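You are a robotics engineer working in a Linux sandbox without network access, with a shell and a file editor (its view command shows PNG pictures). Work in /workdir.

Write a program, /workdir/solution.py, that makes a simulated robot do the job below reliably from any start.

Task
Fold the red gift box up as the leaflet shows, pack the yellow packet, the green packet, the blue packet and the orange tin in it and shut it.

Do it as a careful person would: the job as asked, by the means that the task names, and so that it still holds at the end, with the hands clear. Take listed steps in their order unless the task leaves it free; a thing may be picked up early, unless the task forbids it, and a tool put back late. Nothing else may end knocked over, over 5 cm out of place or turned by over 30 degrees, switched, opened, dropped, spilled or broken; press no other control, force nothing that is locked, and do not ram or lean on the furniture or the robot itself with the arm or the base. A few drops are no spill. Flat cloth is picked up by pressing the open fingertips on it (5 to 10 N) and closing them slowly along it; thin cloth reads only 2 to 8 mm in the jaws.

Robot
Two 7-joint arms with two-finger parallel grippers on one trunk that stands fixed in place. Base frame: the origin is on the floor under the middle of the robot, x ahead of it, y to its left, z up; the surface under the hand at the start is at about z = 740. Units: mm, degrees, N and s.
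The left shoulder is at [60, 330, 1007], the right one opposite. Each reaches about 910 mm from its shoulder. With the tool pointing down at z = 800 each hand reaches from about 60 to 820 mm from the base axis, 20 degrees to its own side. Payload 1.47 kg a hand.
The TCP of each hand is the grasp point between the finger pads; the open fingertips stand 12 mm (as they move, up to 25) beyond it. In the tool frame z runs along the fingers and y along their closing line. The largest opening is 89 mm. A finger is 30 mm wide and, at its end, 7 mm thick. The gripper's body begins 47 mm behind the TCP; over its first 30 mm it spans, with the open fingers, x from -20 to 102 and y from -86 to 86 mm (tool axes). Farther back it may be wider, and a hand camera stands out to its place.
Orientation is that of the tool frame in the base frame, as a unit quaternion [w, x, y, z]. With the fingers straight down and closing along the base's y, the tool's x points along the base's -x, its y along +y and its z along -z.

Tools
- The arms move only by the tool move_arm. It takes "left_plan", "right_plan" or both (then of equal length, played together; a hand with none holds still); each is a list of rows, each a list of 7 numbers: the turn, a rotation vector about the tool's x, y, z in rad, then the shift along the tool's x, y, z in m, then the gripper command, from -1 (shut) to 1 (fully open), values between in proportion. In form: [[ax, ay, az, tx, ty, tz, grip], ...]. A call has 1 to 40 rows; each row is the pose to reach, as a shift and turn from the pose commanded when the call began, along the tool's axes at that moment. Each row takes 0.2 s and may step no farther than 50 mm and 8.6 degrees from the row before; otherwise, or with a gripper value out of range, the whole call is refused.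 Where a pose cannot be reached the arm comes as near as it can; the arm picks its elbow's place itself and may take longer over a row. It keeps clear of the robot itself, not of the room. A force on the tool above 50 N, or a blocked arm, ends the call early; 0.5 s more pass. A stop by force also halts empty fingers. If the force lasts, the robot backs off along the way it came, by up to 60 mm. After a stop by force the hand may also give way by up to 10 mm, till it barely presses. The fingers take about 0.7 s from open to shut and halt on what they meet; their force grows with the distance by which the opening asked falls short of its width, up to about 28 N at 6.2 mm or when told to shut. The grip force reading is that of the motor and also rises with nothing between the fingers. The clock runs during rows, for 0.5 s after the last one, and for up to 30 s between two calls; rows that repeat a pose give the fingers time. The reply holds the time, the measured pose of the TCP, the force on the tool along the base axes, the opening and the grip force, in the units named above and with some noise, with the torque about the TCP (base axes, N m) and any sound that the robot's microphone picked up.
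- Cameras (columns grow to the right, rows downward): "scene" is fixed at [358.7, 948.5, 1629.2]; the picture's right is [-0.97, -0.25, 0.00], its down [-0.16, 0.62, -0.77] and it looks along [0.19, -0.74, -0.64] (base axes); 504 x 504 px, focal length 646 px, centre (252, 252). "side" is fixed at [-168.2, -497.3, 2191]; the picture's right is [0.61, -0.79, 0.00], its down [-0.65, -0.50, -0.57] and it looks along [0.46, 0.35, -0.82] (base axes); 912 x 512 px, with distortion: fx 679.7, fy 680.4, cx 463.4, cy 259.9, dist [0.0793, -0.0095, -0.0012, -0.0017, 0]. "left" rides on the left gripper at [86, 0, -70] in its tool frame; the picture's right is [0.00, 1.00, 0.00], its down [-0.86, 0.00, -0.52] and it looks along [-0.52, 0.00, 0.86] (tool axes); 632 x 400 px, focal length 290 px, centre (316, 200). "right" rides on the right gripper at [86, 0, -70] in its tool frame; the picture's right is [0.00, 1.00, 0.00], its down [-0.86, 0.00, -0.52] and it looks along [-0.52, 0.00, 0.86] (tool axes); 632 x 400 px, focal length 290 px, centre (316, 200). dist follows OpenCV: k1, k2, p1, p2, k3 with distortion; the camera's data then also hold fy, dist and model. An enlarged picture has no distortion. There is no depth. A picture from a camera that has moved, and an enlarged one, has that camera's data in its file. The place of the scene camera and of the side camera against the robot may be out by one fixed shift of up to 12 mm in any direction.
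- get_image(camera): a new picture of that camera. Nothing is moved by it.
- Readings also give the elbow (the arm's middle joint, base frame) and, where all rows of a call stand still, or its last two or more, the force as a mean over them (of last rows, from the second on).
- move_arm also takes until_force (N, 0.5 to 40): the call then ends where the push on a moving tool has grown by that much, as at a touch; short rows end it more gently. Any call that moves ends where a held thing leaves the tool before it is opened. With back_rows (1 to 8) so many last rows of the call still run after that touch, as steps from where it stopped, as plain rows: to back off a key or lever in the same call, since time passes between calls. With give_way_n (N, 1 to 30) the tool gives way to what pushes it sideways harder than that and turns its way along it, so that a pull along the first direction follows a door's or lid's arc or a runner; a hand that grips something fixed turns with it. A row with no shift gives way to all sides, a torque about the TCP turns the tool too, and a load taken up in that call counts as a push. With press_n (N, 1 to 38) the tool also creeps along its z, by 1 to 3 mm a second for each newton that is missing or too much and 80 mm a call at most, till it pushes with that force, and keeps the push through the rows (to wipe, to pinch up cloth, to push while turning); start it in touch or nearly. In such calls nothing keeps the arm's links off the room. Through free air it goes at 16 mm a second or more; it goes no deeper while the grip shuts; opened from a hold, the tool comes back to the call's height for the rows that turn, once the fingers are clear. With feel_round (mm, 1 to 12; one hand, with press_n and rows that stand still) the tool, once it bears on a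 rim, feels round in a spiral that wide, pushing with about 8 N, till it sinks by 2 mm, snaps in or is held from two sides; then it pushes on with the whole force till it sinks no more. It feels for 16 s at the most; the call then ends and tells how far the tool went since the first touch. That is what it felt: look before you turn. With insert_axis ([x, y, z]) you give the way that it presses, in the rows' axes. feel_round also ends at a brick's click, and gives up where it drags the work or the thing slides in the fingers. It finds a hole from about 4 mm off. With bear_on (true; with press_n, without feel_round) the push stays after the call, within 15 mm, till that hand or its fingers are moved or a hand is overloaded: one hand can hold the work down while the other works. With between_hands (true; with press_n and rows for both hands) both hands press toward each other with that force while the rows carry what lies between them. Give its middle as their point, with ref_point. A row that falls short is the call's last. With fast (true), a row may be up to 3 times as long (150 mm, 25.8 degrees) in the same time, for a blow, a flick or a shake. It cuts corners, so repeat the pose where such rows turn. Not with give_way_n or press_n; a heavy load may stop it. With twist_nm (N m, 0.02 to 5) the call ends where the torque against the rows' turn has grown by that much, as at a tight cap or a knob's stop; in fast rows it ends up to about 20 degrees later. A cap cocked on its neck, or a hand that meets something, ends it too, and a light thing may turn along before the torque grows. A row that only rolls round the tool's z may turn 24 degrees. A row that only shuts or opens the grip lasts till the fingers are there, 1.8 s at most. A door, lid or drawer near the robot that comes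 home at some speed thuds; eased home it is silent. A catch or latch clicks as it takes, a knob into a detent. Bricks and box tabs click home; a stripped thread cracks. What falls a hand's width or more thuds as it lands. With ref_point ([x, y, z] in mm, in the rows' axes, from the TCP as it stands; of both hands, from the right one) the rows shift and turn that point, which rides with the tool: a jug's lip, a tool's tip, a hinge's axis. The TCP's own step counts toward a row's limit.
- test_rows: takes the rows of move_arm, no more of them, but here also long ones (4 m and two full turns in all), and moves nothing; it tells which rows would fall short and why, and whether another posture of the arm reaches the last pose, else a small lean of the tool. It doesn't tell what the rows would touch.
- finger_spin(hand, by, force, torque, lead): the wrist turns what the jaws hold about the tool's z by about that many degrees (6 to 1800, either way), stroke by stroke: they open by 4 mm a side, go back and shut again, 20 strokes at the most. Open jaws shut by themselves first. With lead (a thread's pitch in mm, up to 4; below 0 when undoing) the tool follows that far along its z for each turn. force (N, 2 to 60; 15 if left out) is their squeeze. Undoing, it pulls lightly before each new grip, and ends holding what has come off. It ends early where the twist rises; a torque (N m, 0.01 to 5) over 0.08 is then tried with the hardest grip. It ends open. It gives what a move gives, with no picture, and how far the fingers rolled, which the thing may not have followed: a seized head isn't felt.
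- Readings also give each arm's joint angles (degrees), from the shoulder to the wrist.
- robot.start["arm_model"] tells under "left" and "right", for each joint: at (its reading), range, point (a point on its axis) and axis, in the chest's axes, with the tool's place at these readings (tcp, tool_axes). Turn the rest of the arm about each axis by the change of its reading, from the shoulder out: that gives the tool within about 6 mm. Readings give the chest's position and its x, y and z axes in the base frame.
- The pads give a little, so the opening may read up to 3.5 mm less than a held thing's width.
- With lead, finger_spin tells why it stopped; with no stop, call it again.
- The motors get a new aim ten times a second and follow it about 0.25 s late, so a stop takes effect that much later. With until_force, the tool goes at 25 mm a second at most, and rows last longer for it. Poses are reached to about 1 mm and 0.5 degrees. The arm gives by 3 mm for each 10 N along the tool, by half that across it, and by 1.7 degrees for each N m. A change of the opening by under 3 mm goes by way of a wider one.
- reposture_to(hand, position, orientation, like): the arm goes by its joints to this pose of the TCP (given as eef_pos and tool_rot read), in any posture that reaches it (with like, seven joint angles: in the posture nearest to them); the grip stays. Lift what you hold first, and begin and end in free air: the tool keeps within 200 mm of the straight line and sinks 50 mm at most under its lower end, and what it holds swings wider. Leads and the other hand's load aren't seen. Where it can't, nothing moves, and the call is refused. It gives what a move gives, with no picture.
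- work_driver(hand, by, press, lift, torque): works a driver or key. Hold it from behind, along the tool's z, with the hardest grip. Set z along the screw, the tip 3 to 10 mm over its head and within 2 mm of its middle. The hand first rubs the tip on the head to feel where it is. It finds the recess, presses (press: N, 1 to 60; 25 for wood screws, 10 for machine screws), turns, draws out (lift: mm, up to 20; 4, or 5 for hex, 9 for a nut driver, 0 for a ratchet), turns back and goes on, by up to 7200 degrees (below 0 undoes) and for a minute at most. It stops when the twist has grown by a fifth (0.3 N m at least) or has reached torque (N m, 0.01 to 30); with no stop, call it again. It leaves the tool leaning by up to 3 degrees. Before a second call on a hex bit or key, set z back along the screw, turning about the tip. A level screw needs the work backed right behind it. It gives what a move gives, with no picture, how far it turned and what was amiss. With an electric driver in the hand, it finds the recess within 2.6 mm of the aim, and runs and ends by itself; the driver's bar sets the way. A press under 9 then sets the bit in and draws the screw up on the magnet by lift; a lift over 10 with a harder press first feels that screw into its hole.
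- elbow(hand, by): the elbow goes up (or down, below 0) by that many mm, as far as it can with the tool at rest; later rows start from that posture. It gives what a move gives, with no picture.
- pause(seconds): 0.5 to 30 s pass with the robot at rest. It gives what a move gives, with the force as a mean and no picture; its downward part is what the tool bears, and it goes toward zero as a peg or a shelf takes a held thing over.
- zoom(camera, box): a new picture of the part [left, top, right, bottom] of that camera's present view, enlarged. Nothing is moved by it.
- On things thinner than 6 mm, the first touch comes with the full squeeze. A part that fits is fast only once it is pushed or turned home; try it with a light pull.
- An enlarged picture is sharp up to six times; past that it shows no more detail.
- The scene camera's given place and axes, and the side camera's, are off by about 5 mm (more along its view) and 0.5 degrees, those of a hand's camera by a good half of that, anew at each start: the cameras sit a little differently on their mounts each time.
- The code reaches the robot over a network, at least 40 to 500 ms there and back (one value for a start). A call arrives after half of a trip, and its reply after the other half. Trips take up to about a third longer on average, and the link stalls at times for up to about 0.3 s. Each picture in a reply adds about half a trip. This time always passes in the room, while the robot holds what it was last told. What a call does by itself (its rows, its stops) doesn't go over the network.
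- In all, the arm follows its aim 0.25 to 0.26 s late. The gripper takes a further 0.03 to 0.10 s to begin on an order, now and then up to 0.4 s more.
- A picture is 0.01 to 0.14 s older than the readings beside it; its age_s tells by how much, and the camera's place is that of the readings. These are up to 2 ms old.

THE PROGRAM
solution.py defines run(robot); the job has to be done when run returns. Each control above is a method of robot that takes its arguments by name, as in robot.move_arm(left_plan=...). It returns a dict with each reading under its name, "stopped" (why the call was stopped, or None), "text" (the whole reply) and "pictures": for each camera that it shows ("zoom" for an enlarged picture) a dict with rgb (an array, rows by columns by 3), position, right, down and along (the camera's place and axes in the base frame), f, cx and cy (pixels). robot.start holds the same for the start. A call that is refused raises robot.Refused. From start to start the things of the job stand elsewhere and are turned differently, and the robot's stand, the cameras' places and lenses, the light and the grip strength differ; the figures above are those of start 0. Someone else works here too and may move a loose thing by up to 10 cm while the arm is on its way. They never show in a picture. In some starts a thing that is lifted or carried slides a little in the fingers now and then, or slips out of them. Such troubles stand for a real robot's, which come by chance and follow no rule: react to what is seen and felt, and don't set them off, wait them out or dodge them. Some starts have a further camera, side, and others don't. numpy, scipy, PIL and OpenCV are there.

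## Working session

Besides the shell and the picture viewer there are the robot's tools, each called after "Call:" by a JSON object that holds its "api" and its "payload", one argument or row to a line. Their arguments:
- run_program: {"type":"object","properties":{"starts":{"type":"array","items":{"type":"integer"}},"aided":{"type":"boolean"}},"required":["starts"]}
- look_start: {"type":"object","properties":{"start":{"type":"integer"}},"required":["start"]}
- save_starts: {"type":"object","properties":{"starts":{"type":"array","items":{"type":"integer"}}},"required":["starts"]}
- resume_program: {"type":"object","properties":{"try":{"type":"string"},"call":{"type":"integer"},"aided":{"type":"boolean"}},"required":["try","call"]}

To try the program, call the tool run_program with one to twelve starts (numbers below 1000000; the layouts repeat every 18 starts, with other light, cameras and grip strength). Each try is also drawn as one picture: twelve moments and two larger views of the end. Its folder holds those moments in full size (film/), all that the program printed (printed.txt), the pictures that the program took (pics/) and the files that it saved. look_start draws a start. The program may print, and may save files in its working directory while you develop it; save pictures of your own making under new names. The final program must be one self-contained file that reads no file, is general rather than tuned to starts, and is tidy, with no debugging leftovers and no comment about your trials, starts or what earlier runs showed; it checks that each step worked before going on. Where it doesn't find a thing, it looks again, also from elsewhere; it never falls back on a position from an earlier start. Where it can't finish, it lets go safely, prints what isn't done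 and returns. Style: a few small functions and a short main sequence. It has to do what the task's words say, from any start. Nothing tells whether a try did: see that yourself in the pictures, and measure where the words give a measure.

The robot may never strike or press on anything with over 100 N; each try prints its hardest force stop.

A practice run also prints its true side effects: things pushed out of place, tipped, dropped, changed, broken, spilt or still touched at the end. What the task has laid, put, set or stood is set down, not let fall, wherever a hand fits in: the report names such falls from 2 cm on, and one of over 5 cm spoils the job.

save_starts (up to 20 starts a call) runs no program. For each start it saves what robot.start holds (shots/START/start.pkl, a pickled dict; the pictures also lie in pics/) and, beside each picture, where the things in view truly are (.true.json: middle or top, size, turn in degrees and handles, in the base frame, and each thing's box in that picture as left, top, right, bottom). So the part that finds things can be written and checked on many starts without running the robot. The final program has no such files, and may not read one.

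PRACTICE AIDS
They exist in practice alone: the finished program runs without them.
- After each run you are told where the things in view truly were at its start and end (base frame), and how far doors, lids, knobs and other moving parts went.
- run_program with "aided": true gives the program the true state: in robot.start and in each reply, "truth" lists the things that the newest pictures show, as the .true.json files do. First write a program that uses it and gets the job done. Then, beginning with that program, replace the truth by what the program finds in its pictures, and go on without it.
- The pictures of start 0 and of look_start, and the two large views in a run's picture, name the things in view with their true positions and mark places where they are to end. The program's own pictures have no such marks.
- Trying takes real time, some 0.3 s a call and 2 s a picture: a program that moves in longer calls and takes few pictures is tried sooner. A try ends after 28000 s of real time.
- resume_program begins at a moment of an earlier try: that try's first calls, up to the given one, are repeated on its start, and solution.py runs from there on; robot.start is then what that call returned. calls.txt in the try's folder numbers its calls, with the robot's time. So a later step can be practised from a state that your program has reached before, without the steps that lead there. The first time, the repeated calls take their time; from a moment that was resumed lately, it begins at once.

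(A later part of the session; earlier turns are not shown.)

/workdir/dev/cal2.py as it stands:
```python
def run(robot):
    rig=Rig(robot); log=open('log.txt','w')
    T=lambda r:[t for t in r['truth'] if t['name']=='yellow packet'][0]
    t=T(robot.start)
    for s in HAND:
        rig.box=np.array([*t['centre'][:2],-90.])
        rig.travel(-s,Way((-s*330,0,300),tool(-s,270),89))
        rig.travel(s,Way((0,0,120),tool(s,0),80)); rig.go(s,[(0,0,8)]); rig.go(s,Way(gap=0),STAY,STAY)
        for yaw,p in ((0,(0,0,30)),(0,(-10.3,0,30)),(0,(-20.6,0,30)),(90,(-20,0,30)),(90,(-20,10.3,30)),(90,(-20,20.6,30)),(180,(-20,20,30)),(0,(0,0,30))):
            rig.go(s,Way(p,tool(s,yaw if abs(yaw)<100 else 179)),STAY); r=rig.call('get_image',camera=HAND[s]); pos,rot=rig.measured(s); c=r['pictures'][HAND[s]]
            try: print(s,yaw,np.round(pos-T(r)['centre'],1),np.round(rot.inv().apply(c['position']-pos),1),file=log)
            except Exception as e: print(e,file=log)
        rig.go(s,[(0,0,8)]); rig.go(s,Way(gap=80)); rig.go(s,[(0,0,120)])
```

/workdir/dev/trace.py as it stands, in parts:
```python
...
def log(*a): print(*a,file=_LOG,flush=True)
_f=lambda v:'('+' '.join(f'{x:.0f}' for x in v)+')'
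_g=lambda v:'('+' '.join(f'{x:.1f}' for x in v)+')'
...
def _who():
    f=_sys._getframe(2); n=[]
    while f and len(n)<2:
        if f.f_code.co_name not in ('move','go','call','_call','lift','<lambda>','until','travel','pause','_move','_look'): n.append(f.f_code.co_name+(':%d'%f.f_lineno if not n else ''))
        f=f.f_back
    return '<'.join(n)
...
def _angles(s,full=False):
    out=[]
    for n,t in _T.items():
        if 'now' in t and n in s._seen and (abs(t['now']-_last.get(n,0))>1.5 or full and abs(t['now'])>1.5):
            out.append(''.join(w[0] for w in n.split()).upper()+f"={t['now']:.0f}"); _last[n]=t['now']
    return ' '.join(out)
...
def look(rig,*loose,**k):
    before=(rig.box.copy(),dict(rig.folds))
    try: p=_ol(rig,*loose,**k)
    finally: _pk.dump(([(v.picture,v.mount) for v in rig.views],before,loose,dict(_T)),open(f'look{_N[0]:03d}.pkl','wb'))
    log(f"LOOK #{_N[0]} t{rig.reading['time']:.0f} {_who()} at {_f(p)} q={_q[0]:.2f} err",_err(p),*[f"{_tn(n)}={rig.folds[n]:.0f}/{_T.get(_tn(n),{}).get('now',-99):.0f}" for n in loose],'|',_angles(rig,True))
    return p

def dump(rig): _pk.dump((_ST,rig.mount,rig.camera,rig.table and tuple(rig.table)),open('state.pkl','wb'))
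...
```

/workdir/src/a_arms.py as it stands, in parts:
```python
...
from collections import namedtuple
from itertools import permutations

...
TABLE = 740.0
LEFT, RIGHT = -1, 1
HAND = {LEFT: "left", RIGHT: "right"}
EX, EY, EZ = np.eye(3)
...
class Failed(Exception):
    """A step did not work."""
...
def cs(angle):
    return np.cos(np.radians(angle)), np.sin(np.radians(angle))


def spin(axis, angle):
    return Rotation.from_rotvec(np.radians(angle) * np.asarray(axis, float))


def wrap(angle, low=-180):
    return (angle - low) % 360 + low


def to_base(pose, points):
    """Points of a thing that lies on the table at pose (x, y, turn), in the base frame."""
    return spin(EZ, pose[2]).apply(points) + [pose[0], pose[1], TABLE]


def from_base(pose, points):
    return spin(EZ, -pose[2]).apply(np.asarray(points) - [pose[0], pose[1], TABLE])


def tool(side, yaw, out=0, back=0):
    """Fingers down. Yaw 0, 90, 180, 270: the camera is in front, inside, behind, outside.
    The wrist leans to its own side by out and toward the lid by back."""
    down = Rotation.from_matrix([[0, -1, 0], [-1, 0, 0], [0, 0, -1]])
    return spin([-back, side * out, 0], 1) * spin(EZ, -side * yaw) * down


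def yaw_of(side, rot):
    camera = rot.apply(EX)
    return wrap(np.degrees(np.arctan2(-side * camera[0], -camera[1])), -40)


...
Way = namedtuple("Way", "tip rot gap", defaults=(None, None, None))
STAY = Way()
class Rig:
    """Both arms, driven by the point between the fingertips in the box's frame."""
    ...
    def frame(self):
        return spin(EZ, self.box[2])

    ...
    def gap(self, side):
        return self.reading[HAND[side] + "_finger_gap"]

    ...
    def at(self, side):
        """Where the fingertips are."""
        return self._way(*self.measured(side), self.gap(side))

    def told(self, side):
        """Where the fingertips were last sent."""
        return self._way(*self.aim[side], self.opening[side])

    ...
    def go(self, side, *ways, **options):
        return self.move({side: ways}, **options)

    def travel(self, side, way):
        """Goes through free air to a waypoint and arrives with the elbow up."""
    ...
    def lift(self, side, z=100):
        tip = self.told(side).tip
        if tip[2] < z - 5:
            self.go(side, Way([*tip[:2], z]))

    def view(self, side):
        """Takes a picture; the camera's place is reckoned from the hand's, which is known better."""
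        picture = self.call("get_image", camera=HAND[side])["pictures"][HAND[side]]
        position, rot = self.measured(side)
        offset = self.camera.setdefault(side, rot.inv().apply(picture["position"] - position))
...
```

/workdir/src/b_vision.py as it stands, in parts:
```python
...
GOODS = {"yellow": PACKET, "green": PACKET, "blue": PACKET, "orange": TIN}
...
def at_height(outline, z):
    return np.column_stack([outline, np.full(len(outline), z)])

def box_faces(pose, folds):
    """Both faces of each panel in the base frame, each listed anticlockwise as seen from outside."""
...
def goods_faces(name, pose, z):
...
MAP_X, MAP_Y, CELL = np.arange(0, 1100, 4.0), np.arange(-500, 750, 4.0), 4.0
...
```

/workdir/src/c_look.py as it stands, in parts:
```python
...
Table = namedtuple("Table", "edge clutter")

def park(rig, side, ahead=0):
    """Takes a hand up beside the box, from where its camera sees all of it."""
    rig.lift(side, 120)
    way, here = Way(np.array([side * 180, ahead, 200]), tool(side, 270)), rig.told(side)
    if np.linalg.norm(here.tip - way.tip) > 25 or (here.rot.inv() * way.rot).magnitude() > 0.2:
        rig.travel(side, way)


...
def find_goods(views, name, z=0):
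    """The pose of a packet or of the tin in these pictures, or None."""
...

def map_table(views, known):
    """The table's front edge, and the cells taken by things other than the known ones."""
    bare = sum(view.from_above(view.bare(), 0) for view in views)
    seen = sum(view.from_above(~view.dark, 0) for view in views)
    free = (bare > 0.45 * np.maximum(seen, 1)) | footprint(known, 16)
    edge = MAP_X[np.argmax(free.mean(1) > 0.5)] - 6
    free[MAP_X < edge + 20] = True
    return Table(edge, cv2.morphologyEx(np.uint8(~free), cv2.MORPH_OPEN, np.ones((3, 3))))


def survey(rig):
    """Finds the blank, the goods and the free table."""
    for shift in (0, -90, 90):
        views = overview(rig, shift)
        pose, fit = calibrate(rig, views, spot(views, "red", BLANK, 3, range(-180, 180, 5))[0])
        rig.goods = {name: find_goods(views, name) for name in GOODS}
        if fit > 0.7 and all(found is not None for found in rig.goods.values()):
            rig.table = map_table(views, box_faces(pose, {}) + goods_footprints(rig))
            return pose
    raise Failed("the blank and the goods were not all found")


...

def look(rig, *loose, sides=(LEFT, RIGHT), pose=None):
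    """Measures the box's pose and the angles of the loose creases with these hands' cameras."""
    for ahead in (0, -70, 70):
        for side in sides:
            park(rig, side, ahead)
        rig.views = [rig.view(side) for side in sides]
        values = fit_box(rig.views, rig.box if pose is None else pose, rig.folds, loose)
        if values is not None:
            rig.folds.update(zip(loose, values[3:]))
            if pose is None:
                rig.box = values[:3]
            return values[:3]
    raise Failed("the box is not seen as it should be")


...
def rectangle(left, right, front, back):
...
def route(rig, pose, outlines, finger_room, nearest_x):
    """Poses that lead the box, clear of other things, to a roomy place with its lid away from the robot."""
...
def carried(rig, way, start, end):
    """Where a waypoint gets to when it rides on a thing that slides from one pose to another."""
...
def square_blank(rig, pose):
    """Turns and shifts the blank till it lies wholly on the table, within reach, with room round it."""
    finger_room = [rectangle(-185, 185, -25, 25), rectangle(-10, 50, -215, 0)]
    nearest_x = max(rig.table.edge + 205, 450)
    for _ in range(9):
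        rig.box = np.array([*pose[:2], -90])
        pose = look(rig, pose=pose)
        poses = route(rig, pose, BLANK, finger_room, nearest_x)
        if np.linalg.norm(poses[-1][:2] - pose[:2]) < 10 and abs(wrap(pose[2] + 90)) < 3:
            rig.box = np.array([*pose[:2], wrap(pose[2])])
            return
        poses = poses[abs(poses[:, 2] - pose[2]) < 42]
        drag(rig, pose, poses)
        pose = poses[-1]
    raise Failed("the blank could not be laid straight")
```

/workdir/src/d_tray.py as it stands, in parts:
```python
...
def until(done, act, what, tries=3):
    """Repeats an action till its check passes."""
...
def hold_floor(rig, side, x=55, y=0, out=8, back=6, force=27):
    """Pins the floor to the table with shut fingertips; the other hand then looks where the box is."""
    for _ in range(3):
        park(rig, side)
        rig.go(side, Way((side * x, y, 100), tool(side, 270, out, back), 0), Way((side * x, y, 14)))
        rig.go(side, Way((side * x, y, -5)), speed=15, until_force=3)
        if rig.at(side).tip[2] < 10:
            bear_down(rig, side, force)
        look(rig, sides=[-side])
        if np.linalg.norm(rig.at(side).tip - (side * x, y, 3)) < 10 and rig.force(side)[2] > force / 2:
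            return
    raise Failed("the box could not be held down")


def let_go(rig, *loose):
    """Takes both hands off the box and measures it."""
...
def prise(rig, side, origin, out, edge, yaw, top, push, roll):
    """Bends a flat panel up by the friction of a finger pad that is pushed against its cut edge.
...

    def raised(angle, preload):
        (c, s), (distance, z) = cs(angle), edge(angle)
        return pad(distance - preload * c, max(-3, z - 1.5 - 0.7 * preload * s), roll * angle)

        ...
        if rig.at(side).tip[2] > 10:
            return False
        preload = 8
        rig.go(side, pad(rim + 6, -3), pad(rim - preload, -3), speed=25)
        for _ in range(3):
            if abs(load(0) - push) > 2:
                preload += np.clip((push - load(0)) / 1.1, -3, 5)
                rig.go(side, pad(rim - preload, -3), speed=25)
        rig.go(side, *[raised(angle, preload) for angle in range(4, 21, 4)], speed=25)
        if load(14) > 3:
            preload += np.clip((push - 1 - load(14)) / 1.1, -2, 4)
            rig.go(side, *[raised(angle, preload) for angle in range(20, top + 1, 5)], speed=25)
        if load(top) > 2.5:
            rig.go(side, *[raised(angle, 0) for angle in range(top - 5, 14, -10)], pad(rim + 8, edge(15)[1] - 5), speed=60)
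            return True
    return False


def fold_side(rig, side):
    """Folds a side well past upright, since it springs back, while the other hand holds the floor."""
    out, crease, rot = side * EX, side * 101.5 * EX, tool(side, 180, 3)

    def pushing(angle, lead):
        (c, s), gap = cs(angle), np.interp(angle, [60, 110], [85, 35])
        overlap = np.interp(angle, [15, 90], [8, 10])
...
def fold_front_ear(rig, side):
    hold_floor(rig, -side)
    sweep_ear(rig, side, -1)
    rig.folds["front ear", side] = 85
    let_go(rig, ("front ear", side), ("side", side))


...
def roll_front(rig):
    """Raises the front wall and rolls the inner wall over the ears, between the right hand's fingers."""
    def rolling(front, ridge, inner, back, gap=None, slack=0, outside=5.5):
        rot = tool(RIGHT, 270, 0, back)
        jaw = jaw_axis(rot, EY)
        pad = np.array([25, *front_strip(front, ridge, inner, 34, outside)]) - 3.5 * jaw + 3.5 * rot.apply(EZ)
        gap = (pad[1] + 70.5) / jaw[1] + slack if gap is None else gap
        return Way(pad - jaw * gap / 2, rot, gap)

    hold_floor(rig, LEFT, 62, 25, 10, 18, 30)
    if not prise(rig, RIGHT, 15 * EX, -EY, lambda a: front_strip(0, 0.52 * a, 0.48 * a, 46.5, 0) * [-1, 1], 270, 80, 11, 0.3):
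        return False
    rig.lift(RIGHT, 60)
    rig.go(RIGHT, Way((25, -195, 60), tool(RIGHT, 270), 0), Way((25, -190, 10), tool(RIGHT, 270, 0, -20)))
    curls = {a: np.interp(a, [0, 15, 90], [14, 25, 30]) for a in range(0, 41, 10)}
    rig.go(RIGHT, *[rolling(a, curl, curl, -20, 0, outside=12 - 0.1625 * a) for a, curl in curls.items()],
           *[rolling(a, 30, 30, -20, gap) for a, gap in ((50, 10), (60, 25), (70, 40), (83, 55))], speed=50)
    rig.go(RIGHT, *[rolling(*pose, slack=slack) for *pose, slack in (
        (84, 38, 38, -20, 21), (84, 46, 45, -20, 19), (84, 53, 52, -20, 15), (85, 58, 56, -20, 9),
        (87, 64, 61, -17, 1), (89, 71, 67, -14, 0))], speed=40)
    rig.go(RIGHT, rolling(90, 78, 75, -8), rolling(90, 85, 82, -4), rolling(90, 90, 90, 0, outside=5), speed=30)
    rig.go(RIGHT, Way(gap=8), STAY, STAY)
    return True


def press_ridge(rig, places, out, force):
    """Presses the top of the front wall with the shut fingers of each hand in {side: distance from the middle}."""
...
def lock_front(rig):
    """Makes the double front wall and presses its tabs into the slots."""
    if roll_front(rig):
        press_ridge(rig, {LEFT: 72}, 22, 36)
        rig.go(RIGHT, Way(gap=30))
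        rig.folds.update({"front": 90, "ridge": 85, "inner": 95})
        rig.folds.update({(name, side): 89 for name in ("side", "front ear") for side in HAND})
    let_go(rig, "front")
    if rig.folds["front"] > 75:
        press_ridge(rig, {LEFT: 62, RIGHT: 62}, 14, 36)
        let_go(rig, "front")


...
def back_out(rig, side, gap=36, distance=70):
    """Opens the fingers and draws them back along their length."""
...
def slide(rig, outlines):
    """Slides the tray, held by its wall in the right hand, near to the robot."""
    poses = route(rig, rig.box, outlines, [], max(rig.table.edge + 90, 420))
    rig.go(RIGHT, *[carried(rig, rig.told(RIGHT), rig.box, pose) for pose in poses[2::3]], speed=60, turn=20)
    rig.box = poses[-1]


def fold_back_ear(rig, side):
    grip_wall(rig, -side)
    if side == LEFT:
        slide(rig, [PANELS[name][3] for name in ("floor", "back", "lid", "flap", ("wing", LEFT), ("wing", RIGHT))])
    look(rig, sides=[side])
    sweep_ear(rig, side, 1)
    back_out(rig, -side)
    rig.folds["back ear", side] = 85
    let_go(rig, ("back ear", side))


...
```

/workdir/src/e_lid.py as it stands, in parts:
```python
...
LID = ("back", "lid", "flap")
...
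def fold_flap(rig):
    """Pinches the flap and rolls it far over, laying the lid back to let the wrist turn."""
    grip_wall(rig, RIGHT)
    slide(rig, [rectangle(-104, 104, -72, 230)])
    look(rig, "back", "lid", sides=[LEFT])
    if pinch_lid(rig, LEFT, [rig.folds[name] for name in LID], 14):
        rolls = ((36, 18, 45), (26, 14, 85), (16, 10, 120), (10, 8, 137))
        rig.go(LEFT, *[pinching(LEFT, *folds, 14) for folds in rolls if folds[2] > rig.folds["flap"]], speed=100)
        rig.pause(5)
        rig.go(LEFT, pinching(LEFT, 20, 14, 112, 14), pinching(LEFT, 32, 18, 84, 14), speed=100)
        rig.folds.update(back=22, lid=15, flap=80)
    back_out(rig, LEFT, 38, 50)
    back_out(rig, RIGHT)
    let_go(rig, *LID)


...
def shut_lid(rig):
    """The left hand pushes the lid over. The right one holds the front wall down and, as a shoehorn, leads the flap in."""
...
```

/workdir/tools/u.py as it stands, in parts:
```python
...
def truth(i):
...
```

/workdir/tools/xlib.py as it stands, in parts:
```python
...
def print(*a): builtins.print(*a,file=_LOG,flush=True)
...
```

```bash
cd /workdir && python - <<'E'
def sub(f,a,b):
    s=open(f).read(); assert s.count(a)==1,(f,a,s.count(a)); open(f,'w').write(s.replace(a,b))
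f='src/d_tray.py'
sub(f,'''    rig.go(RIGHT, rolling(90, 78, 75, -8), rolling(90, 85, 82, -4), rolling(90, 90, 90, 0, outside=5), speed=30)
    rig.go(RIGHT, Way(gap=8), STAY, STAY)
    return True
''','''    return True


def squeeze_front(rig):
    """Shuts the fingers on both walls. Unless the ears still hold the inner wall up, its tabs
    drag on the floor, and it has to be squeezed at its foot."""
    z = 6 if rig.at(RIGHT).tip[2] < 33 else 15
    rig.go(RIGHT, Way((25, -55, 17), tool(RIGHT, 270), 32), Way((25, -55, z)), speed=30)
    rig.go(RIGHT, Way((25, -65.5, z), gap=8), STAY, STAY, speed=20)
''')
sub(f,'''        press_ridge(rig, {LEFT: 72}, 22, 36)
        rig.go(RIGHT, Way(gap=30))
''','''        for _ in range(3):
            squeeze_front(rig)
            press_ridge(rig, {LEFT: 72}, 22, 36)
            if rig.gap(RIGHT) < 13:
                break
        rig.go(RIGHT, Way(gap=30 if rig.gap(RIGHT) < 13 else 85))
''')
sub(f,"prise(rig, RIGHT, 15 * EX, -EY,","prise(rig, RIGHT, -10 * EX, -EY,")
sub(f,"270, 80, 11, 0.3)","270, 80, 12, 0.3)")
sub(f,'''    poses = route(rig, rig.box, outlines, [], max''','''    note_goods(rig, rig.views)
    poses = route(rig, rig.box, outlines, [], max''')
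sub('src/e_lid.py',"    slide(rig, [rectangle(-104, 104, -72, 230)])\n","")
f='src/c_look.py'
sub(f,'''def park(rig, side, ahead=0):''','''def park(rig, side, ahead=0, aside=180):''')
sub(f,"np.array([side * 180, ahead, 200])","np.array([side * aside, ahead, 200])")
sub(f,"sides=(LEFT, RIGHT), pose=None):","sides=(LEFT, RIGHT), pose=None, aside=180):")
sub(f,"park(rig, side, ahead)","park(rig, side, ahead, aside)")
sub(f,'''def map_table''','''def note_goods(rig, views):
    """Brings the poses of the goods up to date; gives the names of those that were seen."""
    found = {name: find_goods(views, name) for name in GOODS}
    rig.goods.update({name: pose for name, pose in found.items() if pose is not None})
    return [name for name, pose in found.items() if pose is not None]


def map_table''')
sub(f,'''        rig.goods = {name: find_goods(views, name) for name in GOODS}
        if fit > 0.7 and all(found is not None for found in rig.goods.values()):
''','''        note_goods(rig, views)
        if fit > 0.7 and len(rig.goods) == len(GOODS):
''')
sub(f,'''        pose = look(rig, pose=pose)
''','''        pose = look(rig, pose=pose)
        note_goods(rig, rig.views)
''')
E
cat > src/f_pack.py <<'E'


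# ---------------------------------------------------------------- packing

# Places in the box (X, Y, turn) that leave room for the fingers, the wings and the flap.
SLOTS = {"yellow": [(0, 37, 0)], "green": [(-65, 1, 90), (-61, -8, 90)], "blue": [(65, 1, 90), (61, -8, 90)],
         "orange": [(0, -20, 0)]}
CARRY = 78 * EZ
Grasp = namedtuple("Grasp", "grip turn opening slot")


def edge_points(faces):
    return np.vstack([np.linspace(a, b, int(np.linalg.norm(b - a) / 4) + 2)
                      for face in faces for a, b in zip(face, np.roll(face, 1, 0))])


def clearance(way, points):
    """How near the fingers, the knuckles, the body and the camera come to any of the points."""
    x, y, z = way.rot.inv().apply(points - way.tip).T
    half = way.gap / 2
    blocks = ((-15, 15, half + 7, 0), (-15, 15, half + 13.5, 8.5), (-20, 20, half + 22, 43),
              (-27, 27, half + 45, 53), (-57, 110, 55, 85))
    return min(np.max([behind - x, x - before, abs(y) - width, z + height], 0).min(initial=99)
               for behind, before, width, height in blocks)


def strain(rig, way):
    """By how much a waypoint is beyond the right arm's easy reach or its wrist's roll."""
    rot = rig.frame() * way.rot
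    wrist = to_base(rig.box, way.tip + CARRY) - 295 * rot.apply(EZ) - [60, -330, 1007]
    roll = np.degrees(np.arctan2(wrist[1], wrist[0])) + yaw_of(RIGHT, spin(EZ, 90) * rot) - 180
    return max(np.linalg.norm(wrist) - 695, 0) + max(abs(roll) - 150, 0)


def grips(name):
    """Ways to hold a thing, in its own frame, each with a penalty. Leaning reaches farther."""
    holds = [(0, 50, 0)] if name == "orange" else [(yaw, width, shift) for yaw, width, most in ((0, 70, 6), (90, 44, 14))
                                                   for shift in (0, -most, most)]
    for (yaw, width, shift), lean, z in product(holds, (0, -12, 12, 22, 33), (3, 9)):
        rot = tool(RIGHT, yaw)
        tip = rot.apply(EX) * (shift + 0.2 * lean) + EZ * (z + 15 * abs(cs(lean)[1]))
        if tip[2] < 13:
            yield Way(tip, rot * spin(EY, lean), width), 0.12 * abs(lean) + 0.25 * abs(shift) + 0.6 * z


def over_goods(rig, name, grip, turn, opening):
    way = carried(rig, grip, rig.box, rig.goods[name] + [0, 0, turn])
    return way._replace(gap=grip.gap + opening)


def in_slot(grip, slot):
    turned = spin(EZ, slot[2])
    return Way(turned.apply(grip.tip) + [*slot[:2], 3], turned * grip.rot, grip.gap + 7)


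def plan_grasp(rig, name):
    """The grip that is in reach and keeps clearest of everything, both on the table and in the box."""
    others = [goods_faces(other, pose, 0)[0] for other, pose in rig.goods.items() if other != name]
    solid = from_base(rig.box, edge_points(box_faces(rig.box, rig.folds)[2::2] + others))
    solid = solid[solid[:, 2] > 6]
    cells = np.argwhere(rig.table.clutter[::2, ::2]) * 2 * CELL + [MAP_X[0], MAP_Y[0]]
    cells = cells[np.hypot(*(cells - rig.goods[name][:2]).T) < 220]
    clutter = from_base(rig.box, np.vstack([at_height(cells, TABLE + z) for z in (15, 60, 110, 160)]))
    turns = range(0, 360, 15 if name == "orange" else 180)

    def merit(way):
        return 3 * min(clearance(way, solid), 3) + min(clearance(way, solid), 8) - strain(rig, way)

    plans = []
    for grip, penalty in grips(name):
        take, turn, opening = max((merit(way) + 0.15 * min(clearance(way, clutter), 25) + 0.6 * opening, turn, opening)
                                  for turn in turns for opening in (9, 18)
                                  for way in [over_goods(rig, name, grip, turn, opening)])
        put, slot = max((merit(in_slot(grip, slot)) - 2 * i, slot) for i, (x, y, angle) in enumerate(SLOTS[name])
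                        for slot in [(x, y, angle + extra) for extra in turns])
        plans.append((take + put - penalty, Grasp(grip, turn, opening, slot)))
    return max(plans, key=lambda plan: plan[0])[1]


def raised(way):
    return way._replace(tip=way.tip + CARRY)


def look_down(rig, x, y):
    """The right hand's view straight down on a place; gives the names of the goods seen."""
    rig.lift(RIGHT, 150)
    rig.travel(RIGHT, Way((x + 60, y, 175), tool(RIGHT, 90, 24, -0.07 * max(y, 0)), 89))
    return note_goods(rig, [rig.view(RIGHT)])


def search(rig, name):
    """Looks for a thing in the box, where it was last seen, and round about."""
    x, y, _ = from_base(rig.box, [*rig.goods[name][:2], TABLE])
    if not any(name in look_down(rig, *place) for place in ((0, -20), (x, y), (220, 0), (220, 180), (360, 0), (360, 180))):
        raise Failed(f"the {name} one of the goods cannot be found")


def pick_up(rig, name):
    """Hovers over a thing until it is seen where it was expected, and takes it. Gives the grasp, or None."""
    for _ in range(4):
        grasp = plan_grasp(rig, name)
        planned = over_goods(rig, name, *grasp[:3])
        rig.lift(RIGHT, 150)
        rig.travel(RIGHT, planned._replace(tip=planned.tip + 140 * EZ))
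        rig.go(RIGHT, raised(planned))
        if name not in note_goods(rig, [rig.view(RIGHT)]):
            search(rig, name)
            continue
        way = min((over_goods(rig, name, grasp.grip, grasp.turn + flip, grasp.opening) for flip in (0, 180)),
                  key=lambda way: (way.rot.inv() * planned.rot).magnitude())
        if np.linalg.norm(way.tip - planned.tip) > 6 or (way.rot.inv() * planned.rot).magnitude() > 0.15:
            continue
        rig.go(RIGHT, way._replace(tip=way.tip + 26 * EZ))
        if not rig.go(RIGHT, way, until_force=4):
            rig.go(RIGHT, Way(gap=grasp.grip.gap), speed=30)
            rig.go(RIGHT, Way(gap=grasp.grip.gap - 12), STAY)
            if holds(rig, grasp):
                return grasp
            rig.go(RIGHT, way)
        rig.go(RIGHT, raised(way))
    return None


def holds(rig, grasp):
    return abs(rig.gap(RIGHT) - grasp.grip.gap + 1) < 5


def carry(rig, *ways):
    """Moves the right hand with its load, rolling the wrist the way that it can go."""
    here, path = rig.told(RIGHT), []
    for way in ways:
        roll = yaw_of(RIGHT, way.rot) - yaw_of(RIGHT, here.rot)
        if abs(roll) > 120:
            path += [Way(here.tip + t * (way.tip - here.tip), spin(EZ, -roll * t) * here.rot) for t in (1 / 3, 2 / 3)]
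        here = way
        path.append(Way(way.tip, way.rot))
    return not rig.go(RIGHT, *path, speed=110, carrying=True)


def set_down(rig, way):
    """Lowers the load till it touches, and lets go unless that is too high; tells whether it did."""
    rig.go(RIGHT, Way(way.tip - 5 * EZ), until_force=2.5, carrying=True)
    done = rig.at(RIGHT).tip[2] < way.tip[2] + 20
    if done:
        rig.go(RIGHT, Way(rig.at(RIGHT).tip, gap=way.gap), STAY)
    rig.go(RIGHT, Way(way.tip + CARRY), speed=80)
    return done


def put_in(rig, name):
    """Takes a thing round the lid and sets it into its place, or back where it was if something is in the way."""
    grasp = pick_up(rig, name)
    if grasp:
        origin, goal = rig.told(RIGHT)._replace(gap=grasp.grip.gap + 10), in_slot(grasp.grip, grasp.slot)
        beside = raised(goal)._replace(tip=np.array([min(max(origin.tip[0], 0), 190), 0, raised(goal).tip[2]]))
        if carry(rig, raised(origin), beside) and holds(rig, grasp):
            look(rig, sides=[LEFT], aside=250)
            if carry(rig, raised(goal)) and holds(rig, grasp) and not set_down(rig, goal):
                carry(rig, beside, raised(origin))
        if holds(rig, grasp) and rig.opening[RIGHT] < grasp.grip.gap:
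            set_down(rig, Way([*rig.told(RIGHT).tip[:2], origin.tip[2]], gap=origin.gap))
    search(rig, name)


def packed(rig, name):
    """Whether a thing lies in the box, clear of where the wings and the flap go."""
    x, y, _ = from_base(rig.box, goods_faces(name, rig.goods[name], 0)[0]).T
    return abs(x).max() < 93 and -54 < y.min() and y.max() < 67


def pack(rig):
    note_goods(rig, rig.views)
    park(rig, LEFT, aside=250)
    for name in 2 * list(GOODS):
        until(lambda: packed(rig, name), lambda: put_in(rig, name), f"the {name} one of the goods is not in the box", 4)
    let_go(rig, *LID)
E
cat > src/g_main.py <<'E'


# ---------------------------------------------------------------- the job

def shut(rig):
    def again():
        if rig.folds["flap"] < 65:
            fold_flap(rig)
        shut_lid(rig)

    until(lambda: rig.folds["back"] + rig.folds["lid"] > 175, again, "the lid does not stay shut")


def hands_off(rig):
    """Sets down whatever is carried and takes both hands away."""
    for side in HAND:
        if rig.gap(side) > max(rig.opening[side] + 5, 35):
            rig.go(side, Way([*rig.told(side).tip[:2], 3]), until_force=3)
        back_out(rig, side, min(rig.gap(side) + 35, 89), 70)
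    for side in HAND:
        park(rig, side)


def run(robot):
    rig = Rig(robot)
    steps = [("lay the blank straight", lambda rig: square_blank(rig, survey(rig))), ("fold the tray", fold_tray),
             ("fold the back wall and the lid", fold_lid), ("pack the goods", pack), ("shut the box", shut)]
    for i, (_, step) in enumerate(steps):
        try:
            step(rig)
        except (Failed, robot.Refused) as trouble:
            print(f"Stopped: {trouble}. Not done: {', '.join(what for what, _ in steps[i:])}.")
            return hands_off(rig)
E
sed -i 's/from itertools import permutations/from itertools import permutations, product/' src/a_arms.py
sed -i 's/    def raised(angle, preload):/    def lifted(angle, preload):/; s/\[raised(angle, /[lifted(angle, /' src/d_tray.py
cat >> dev/trace.py <<'E'
_GN={'yellow':'yellow packet','green':'green packet','blue':'blue packet','orange':'orange tin'}
_ong=note_goods
def note_goods(rig,views):
    seen=_ong(rig,views)
    def e(n):
        t=_T.get(_GN[n]); p=rig.goods[n]
        return n[0]+_f(from_base(rig.box,[*p[:2],TABLE])[:2])+(_f([*(p[:2]-t['centre'][:2]),t['centre'][2]-749,0 if n=='orange' else wrap(2*(p[2]-t['yaw']))/2]) if t else '')
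    log(f"GOODS #{_N[0]} t{rig.reading['time']:.0f} {_who()}",*map(e,seen)); _pk.dump(([(v.picture,v.mount) for v in views],dict(_T)),open(f'goods{_N[0]:03d}.pkl','wb'))
    return seen
_opg=plan_grasp
def plan_grasp(rig,name):
    g=_opg(rig,name); w=over_goods(rig,name,*g[:3])
    log(f"PLAN {name} tip{_g(g.grip.tip)} w{g.grip.gap} lean{np.degrees(np.arccos(-g.grip.rot.apply(EZ)[2])):.0f} yaw{yaw_of(RIGHT,w.rot):.0f} open{g.opening} slot{g.slot} yaw{yaw_of(RIGHT,in_slot(g.grip,g.slot).rot):.0f} strain {strain(rig,w):.0f} {strain(rig,in_slot(g.grip,g.slot)):.0f}")
    return g
E
cat > dev/t1.py <<'E'

_oh=hands_off
def hands_off(rig): log('FAILED',_sys.exc_info()[1]); _oh(rig)
_orun=run; _oi=Rig.__init__; _R=[]
def _init(s,r): _oi(s,r); _R.append(s)
Rig.__init__=_init
def run(robot):
    try: _orun(robot); log('END',_angles(_R[0],True))
    finally: dump(_R[0])
E
cat > tools/plantest.py <<'E'
from prog import *
import time,types
N={'yellow':'yellow packet','green':'green packet','blue':'blue packet','orange':'orange tin'}
for k in range(18):
    T=truth(k); T=T if isinstance(T,dict) else {t['name']:t for t in T}
    rig=Rig.__new__(Rig); rig.goods={n:np.array([*T[m]['centre'][:2],T[m]['yaw']]) for n,m in N.items() if m in T}
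    if len(rig.goods)<4: continue
    y=max(110,max(p[1] for p in rig.goods.values())+185)
    rig.box=np.array([440,y,-90.]); rig.folds={'front':90,'ridge':90,'inner':90,'back':25,'lid':13,'flap':80,**{(n,s):90 for n in('side','front ear','back ear','wing') for s in HAND}}
    rig.table=Table(300,np.zeros((len(MAP_X),len(MAP_Y)),np.uint8)); out=[]; t0=time.time()
    for n in GOODS:
        g=plan_grasp(rig,n); others=[goods_faces(o,p,0)[0] for o,p in rig.goods.items() if o!=n]
        solid=from_base(rig.box,edge_points(box_faces(rig.box,rig.folds)[2::2]+others)); solid=solid[solid[:,2]>6]
        a,b=over_goods(rig,n,*g[:3]),in_slot(g.grip,g.slot); cam=a.rot.apply(EX)[2]
        out.append(f"w{g.grip.gap} l{np.degrees(np.arcsin(cam)):.0f} z{g.grip.tip[2]:.0f} o{g.opening} c{clearance(a,solid):.0f}/{clearance(b,solid):.0f} s{strain(rig,a):.0f}/{strain(rig,b):.0f}")
        rig.goods[n]=np.array([*to_base(rig.box,[*g.slot[:2],0])[:2],g.slot[2]-90])
    print(k,int(y),' | '.join(out),f'{time.time()-t0:.1f}s')
E
cd tools && python plantest.py
```

```text
0 110 w44 l0 z3 o18 c17/20 s0/0 | w70 l0 z9 o18 c12/4 s0/0 | w70 l0 z3 o18 c30/3 s0/0 | w50 l0 z9 o18 c97/3 s0/0 2.6s
1 204 w44 l0 z3 o18 c15/20 s0/0 | w70 l-12 z6 o18 c10/3 s0/0 | w70 l0 z3 o18 c16/3 s0/0 | w50 l33 z11 o18 c90/0 s0/0 2.7s
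2 110 w44 l0 z3 o18 c38/20 s0/0 | w70 l0 z3 o18 c39/3 s0/0 | w70 l0 z3 o18 c70/3 s0/0 | w50 l0 z9 o18 c17/3 s0/0 2.7s
3 110 w44 l0 z3 o18 c56/20 s0/0 | w70 l0 z3 o18 c50/3 s0/0 | w70 l0 z3 o18 c12/3 s0/0 | w50 l22 z9 o18 c99/1 s0/0 2.0s
4 213 w44 l0 z3 o18 c28/20 s0/0 | w70 l-12 z6 o18 c31/3 s0/0 | w70 l0 z3 o18 c63/3 s0/0 | w50 l22 z9 o18 c55/1 s0/0 2.6s
5 110 w44 l0 z3 o18 c70/20 s0/0 | w70 l0 z3 o18 c90/3 s0/0 | w44 l12 z12 o18 c32/0 s2/0 | w50 l-12 z12 o18 c96/2 s0/0 2.5s
6 221 w70 l-12 z6 o18 c14/9 s0/0 | w70 l-12 z6 o18 c14/3 s0/0 | w70 l12 z12 o18 c3/4 s0/0 | w50 l22 z9 o18 c40/1 s0/0 2.6s
7 134 w44 l0 z3 o18 c15/20 s0/0 | w70 l0 z3 o18 c38/3 s0/0 | w70 l0 z3 o18 c42/3 s0/0 | w50 l12 z12 o18 c57/3 s0/0 2.4s
8 115 w44 l0 z3 o18 c34/20 s0/0 | w70 l0 z9 o18 c11/4 s0/0 | w70 l0 z3 o18 c37/3 s0/0 | w50 l0 z9 o18 c84/3 s0/0 2.6s
9 110 w44 l0 z3 o18 c38/20 s0/0 | w70 l0 z3 o18 c35/3 s0/0 | w70 l0 z3 o18 c31/3 s0/0 | w50 l0 z9 o18 c89/3 s0/0 2.5s
10 110 w44 l0 z3 o18 c8/20 s0/0 | w70 l0 z3 o18 c21/3 s0/0 | w70 l0 z3 o18 c19/3 s0/0 | w50 l22 z9 o18 c62/1 s0/0 2.4s
11 148 w70 l0 z3 o18 c20/7 s0/0 | w70 l0 z3 o18 c33/3 s0/0 | w44 l12 z12 o18 c52/0 s0/0 | w50 l0 z9 o18 c78/2 s0/0 2.4s
12 252 w70 l-12 z6 o18 c14/9 s0/0 | w70 l22 z9 o18 c37/1 s0/0 | w70 l0 z3 o18 c15/3 s0/0 | w50 l0 z9 o18 c88/3 s0/0 2.9s
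13 146 w44 l0 z3 o18 c37/20 s0/0 | w70 l0 z3 o18 c63/3 s0/0 | w70 l0 z3 o18 c70/3 s0/0 | w50 l0 z9 o18 c99/3 s0/0 2.8s
14 110 w44 l0 z3 o18 c28/20 s0/0 | w70 l0 z3 o18 c34/3 s0/0 | w70 l0 z3 o18 c99/3 s0/0 | w50 l0 z9 o18 c35/3 s0/0 2.3s
15 116 w44 l0 z3 o18 c28/20 s0/0 | w70 l0 z3 o18 c15/3 s0/0 | w70 l0 z3 o18 c26/3 s0/0 | w50 l0 z9 o18 c43/3 s0/0 2.3s
16 174 w44 l0 z3 o18 c28/20 s0/0 | w70 l-12 z12 o18 c4/4 s0/0 | w70 l0 z3 o18 c34/3 s0/0 | w50 l0 z9 o18 c90/3 s0/0 2.6s
17 162 w44 l0 z3 o18 c44/20 s0/0 | w70 l0 z3 o18 c70/3 s0/0 | w70 l22 z9 o18 c13/1 s0/0 | w50 l0 z9 o18 c92/3 s0/0 2.6s
```

```bash
cd /workdir && ls && cat tools/build.sh && wc -l src/* dev/* && cat src/a_arms.py
```

```text
dev
exp
pics
runs
shots
solution.py
src
start0
tools
#!/bin/sh
cd /workdir; cat src/*.py "$@" > solution.py; python -c "import ast;ast.parse(open('solution.py').read())"
  218 src/a_arms.py
  227 src/b_vision.py
  185 src/c_look.py
  247 src/d_tray.py
  179 src/e_lid.py
  176 src/f_pack.py
   33 src/g_main.py
   14 dev/cal.py
   14 dev/cal2.py
   10 dev/survey.py
    9 dev/t1.py
   80 dev/trace.py
   26 dev/x1.py
 1418 total
"""Folds the red gift box, packs the three packets and the tin in it, and shuts it.

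Places are given in the box's frame: origin on the table under the middle of its floor,
X to its right, Y toward its lid, Z up. Lengths are in mm, angles in degrees.
A hand is named by its side, LEFT = -1 or RIGHT = +1, so that steps can be mirrored.
"""
import re
from collections import namedtuple
from itertools import permutations, product

import cv2
import numpy as np
from scipy.optimize import least_squares
from scipy.spatial.transform import Rotation

TABLE = 740.0
LEFT, RIGHT = -1, 1
HAND = {LEFT: "left", RIGHT: "right"}
EX, EY, EZ = np.eye(3)
GIVE = 0.68  # mm by which the arm yields to each newton


class Failed(Exception):
    """A step did not work."""


# ---------------------------------------------------------------- geometry

def cs(angle):
    return np.cos(np.radians(angle)), np.sin(np.radians(angle))


def spin(axis, angle):
    return Rotation.from_rotvec(np.radians(angle) * np.asarray(axis, float))


def wrap(angle, low=-180):
    return (angle - low) % 360 + low


def to_base(pose, points):
    """Points of a thing that lies on the table at pose (x, y, turn), in the base frame."""
    return spin(EZ, pose[2]).apply(points) + [pose[0], pose[1], TABLE]


def from_base(pose, points):
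    return spin(EZ, -pose[2]).apply(np.asarray(points) - [pose[0], pose[1], TABLE])


def tool(side, yaw, out=0, back=0):
    """Fingers down. Yaw 0, 90, 180, 270: the camera is in front, inside, behind, outside.
    The wrist leans to its own side by out and toward the lid by back."""
    down = Rotation.from_matrix([[0, -1, 0], [-1, 0, 0], [0, 0, -1]])
    return spin([-back, side * out, 0], 1) * spin(EZ, -side * yaw) * down


def yaw_of(side, rot):
    camera = rot.apply(EX)
    return wrap(np.degrees(np.arctan2(-side * camera[0], -camera[1])), -40)


def jaw_axis(rot, toward):
    axis = rot.apply(EY)
    return axis * np.sign(axis @ toward)


def tip_length(gap):
    """How far the fingertips stand beyond the TCP at this opening."""
    return np.sqrt(55 ** 2 - (gap / 2 - 9) ** 2) - 29.9


# ---------------------------------------------------------------- arms

Way = namedtuple("Way", "tip rot gap", defaults=(None, None, None))
STAY = Way()


class Rig:
    """Both arms, driven by the point between the fingertips in the box's frame."""

    def __init__(self, robot):
        self.robot = robot
        self.reading = dict(robot.start)
        self.box = np.array([0.0, 0.0, -90.0])
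        self.folds = {}
        self.mount = {side: np.zeros(6) for side in HAND}
        self.camera = {}
        self.views, self.goods, self.table = [], {}, None
        self.aim = {side: self.measured(side) for side in HAND}
        self.opening = {side: min(self.gap(side), 89) for side in HAND}
        self.clicks = 0

    def call(self, name, **args):
        reply = getattr(self.robot, name)(**args)
        self.reading.update(reply)
        self.clicks += reply["text"].count("click")
        return reply

    def pause(self, seconds):
        self.call("pause", seconds=seconds)

    def frame(self):
        return spin(EZ, self.box[2])

    def measured(self, side):
        w, x, y, z = self.reading[HAND[side] + "_tool_rot"]
        return np.array(self.reading[HAND[side] + "_eef_pos"]), Rotation.from_quat([x, y, z, w])

    def gap(self, side):
        return self.reading[HAND[side] + "_finger_gap"]

    def force(self, side):
        return self.frame().inv().apply(self.reading[HAND[side] + "_force"])

    def _way(self, position, rot, gap):
        tip = from_base(self.box, position + rot.apply(EZ) * tip_length(gap))
        return Way(tip, self.frame().inv() * rot, gap)

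    def _tcp(self, way):
        rot = self.frame() * way.rot
        return to_base(self.box, way.tip) - rot.apply(EZ) * tip_length(way.gap), rot

    def at(self, side):
        """Where the fingertips are."""
        return self._way(*self.measured(side), self.gap(side))

    def told(self, side):
        """Where the fingertips were last sent."""
        return self._way(*self.aim[side], self.opening[side])

    def _fill(self, way, before):
        tip, rot, gap = (old if new is None else new for new, old in zip(Way(*way), before))
        return Way(np.asarray(tip, float), rot, gap)

    def _steps(self, paths, speed, turn):
        """Cuts the paths into rows of 0.2 s; each row holds a waypoint for every moving hand."""
        here, rows = {side: self.told(side) for side in paths}, []
        for i in range(max(map(len, paths.values()))):
            there = {s: self._fill(path[min(i, len(path) - 1)], here[s]) for s, path in paths.items()}
            turns = {s: (here[s].rot.inv() * there[s].rot).as_rotvec() for s in paths}
            count = int(np.ceil(max(max(np.linalg.norm(there[s].tip - here[s].tip) / speed * 5,
                                        np.degrees(np.linalg.norm(turns[s])) / turn * 5,
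                                        abs(there[s].gap - here[s].gap) / 22, 1) for s in paths) - 1e-6))
            for t in np.arange(1, count + 1) / count:
                rows.append({s: Way(a.tip + t * (there[s].tip - a.tip), a.rot * Rotation.from_rotvec(t * turns[s]),
                                    a.gap + t * (there[s].gap - a.gap)) for s, a in here.items()})
            here = there
        return rows

    def _row(self, side, way):
        (start, start_rot), (position, rot) = self.aim[side], self._tcp(way)
        back = start_rot.inv()
        return [*(back * rot).as_rotvec(), *back.apply(position - start) / 1000, float(np.clip(way.gap / 44.5 - 1, -1, 1))]

    def _settle(self, side, way, reply, pressing):
        """Keeps track of the pose that the arm is commanded to."""
        position, rot = self.measured(side)
        load = np.array(self.reading[HAND[side] + "_force"])
        self.aim[side], self.opening[side] = self._tcp(way), way.gap
        astray = np.linalg.norm(position - self.aim[side][0]) > 4.5 and np.linalg.norm(load) < 1.8
        if "now the measured" in (reply["stopped"] or ""):
            self.aim[side] = position, rot
        elif reply["stopped"] or astray or pressing or "out of reach" in reply["text"]:
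            self.aim[side] = position - 0.6 * load, rot

    def move(self, paths, speed=150, turn=40, carrying=False, **options):
        """Plays {side: waypoints} together and returns why the move stopped, if it did. A row that
        falls short, or card that slips off a pushing finger, ends a call but not the move."""
        rows, catch_up = self._steps(paths, speed, turn), []
        while rows:
            part = (catch_up + rows)[:40]
            plans = {HAND[s] + "_plan": [self._row(s, row[s]) for row in part] for s in paths}
            reply = self.call("move_arm", **plans, **options)
            for side in paths:
                self._settle(side, part[-1][side], reply, "press_n" in options)
            stopped = reply["stopped"]
            if stopped and len(paths) == 1:
                self._settle(-side, self.told(-side), reply, True)
            if stopped and (carrying or options or "left the tool" not in stopped):
                return stopped
            cut = re.search(r"(?:stopped in|arm can:) row (\d+)", reply["text"])
            rows = rows[max((int(cut[1]) if cut else len(part)) - len(catch_up), 1):]
            catch_up = self._steps({s: [rows[0][s]] for s in paths}, speed, turn)[:-1] if rows else []
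        return None

    def go(self, side, *ways, **options):
        return self.move({side: ways}, **options)

    def travel(self, side, way):
        """Goes through free air to a waypoint and arrives with the elbow up."""
        here = self.told(side)
        way = self._fill(way, here)
        if abs(way.gap - here.gap) > 1:
            self.go(side, Way(gap=way.gap))
        position, rot = self._tcp(way)
        wrist = position - 200 * rot.apply(EZ)
        swing = np.degrees(np.arctan2(330 + side * wrist[1], wrist[0] - 60))
        x, y, z, w = rot.as_quat()
        try:
            self.call("reposture_to", hand=HAND[side], position=position.tolist(), orientation=[w, x, y, z],
                      like=[swing, 5, 0, 110, 0, 75, swing + yaw_of(side, spin(EZ, 90) * rot) - 180])
            self.aim[side] = position, rot
        except self.robot.Refused:
            start, end = yaw_of(side, here.rot), yaw_of(side, way.rot)
            self.go(side, *[Way(here.tip + t * (way.tip - here.tip), tool(side, start + t * (end - start)))
                            for t in (0.25, 0.5, 0.75) if abs(end - start) > 120], way)

    def lift(self, side, z=100):
        tip = self.told(side).tip
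        if tip[2] < z - 5:
            self.go(side, Way([*tip[:2], z]))

    def view(self, side):
        """Takes a picture; the camera's place is reckoned from the hand's, which is known better."""
        picture = self.call("get_image", camera=HAND[side])["pictures"][HAND[side]]
        position, rot = self.measured(side)
        offset = self.camera.setdefault(side, rot.inv().apply(picture["position"] - position))
        return View({**picture, "position": position + rot.apply(offset)}, self.mount[side])
```

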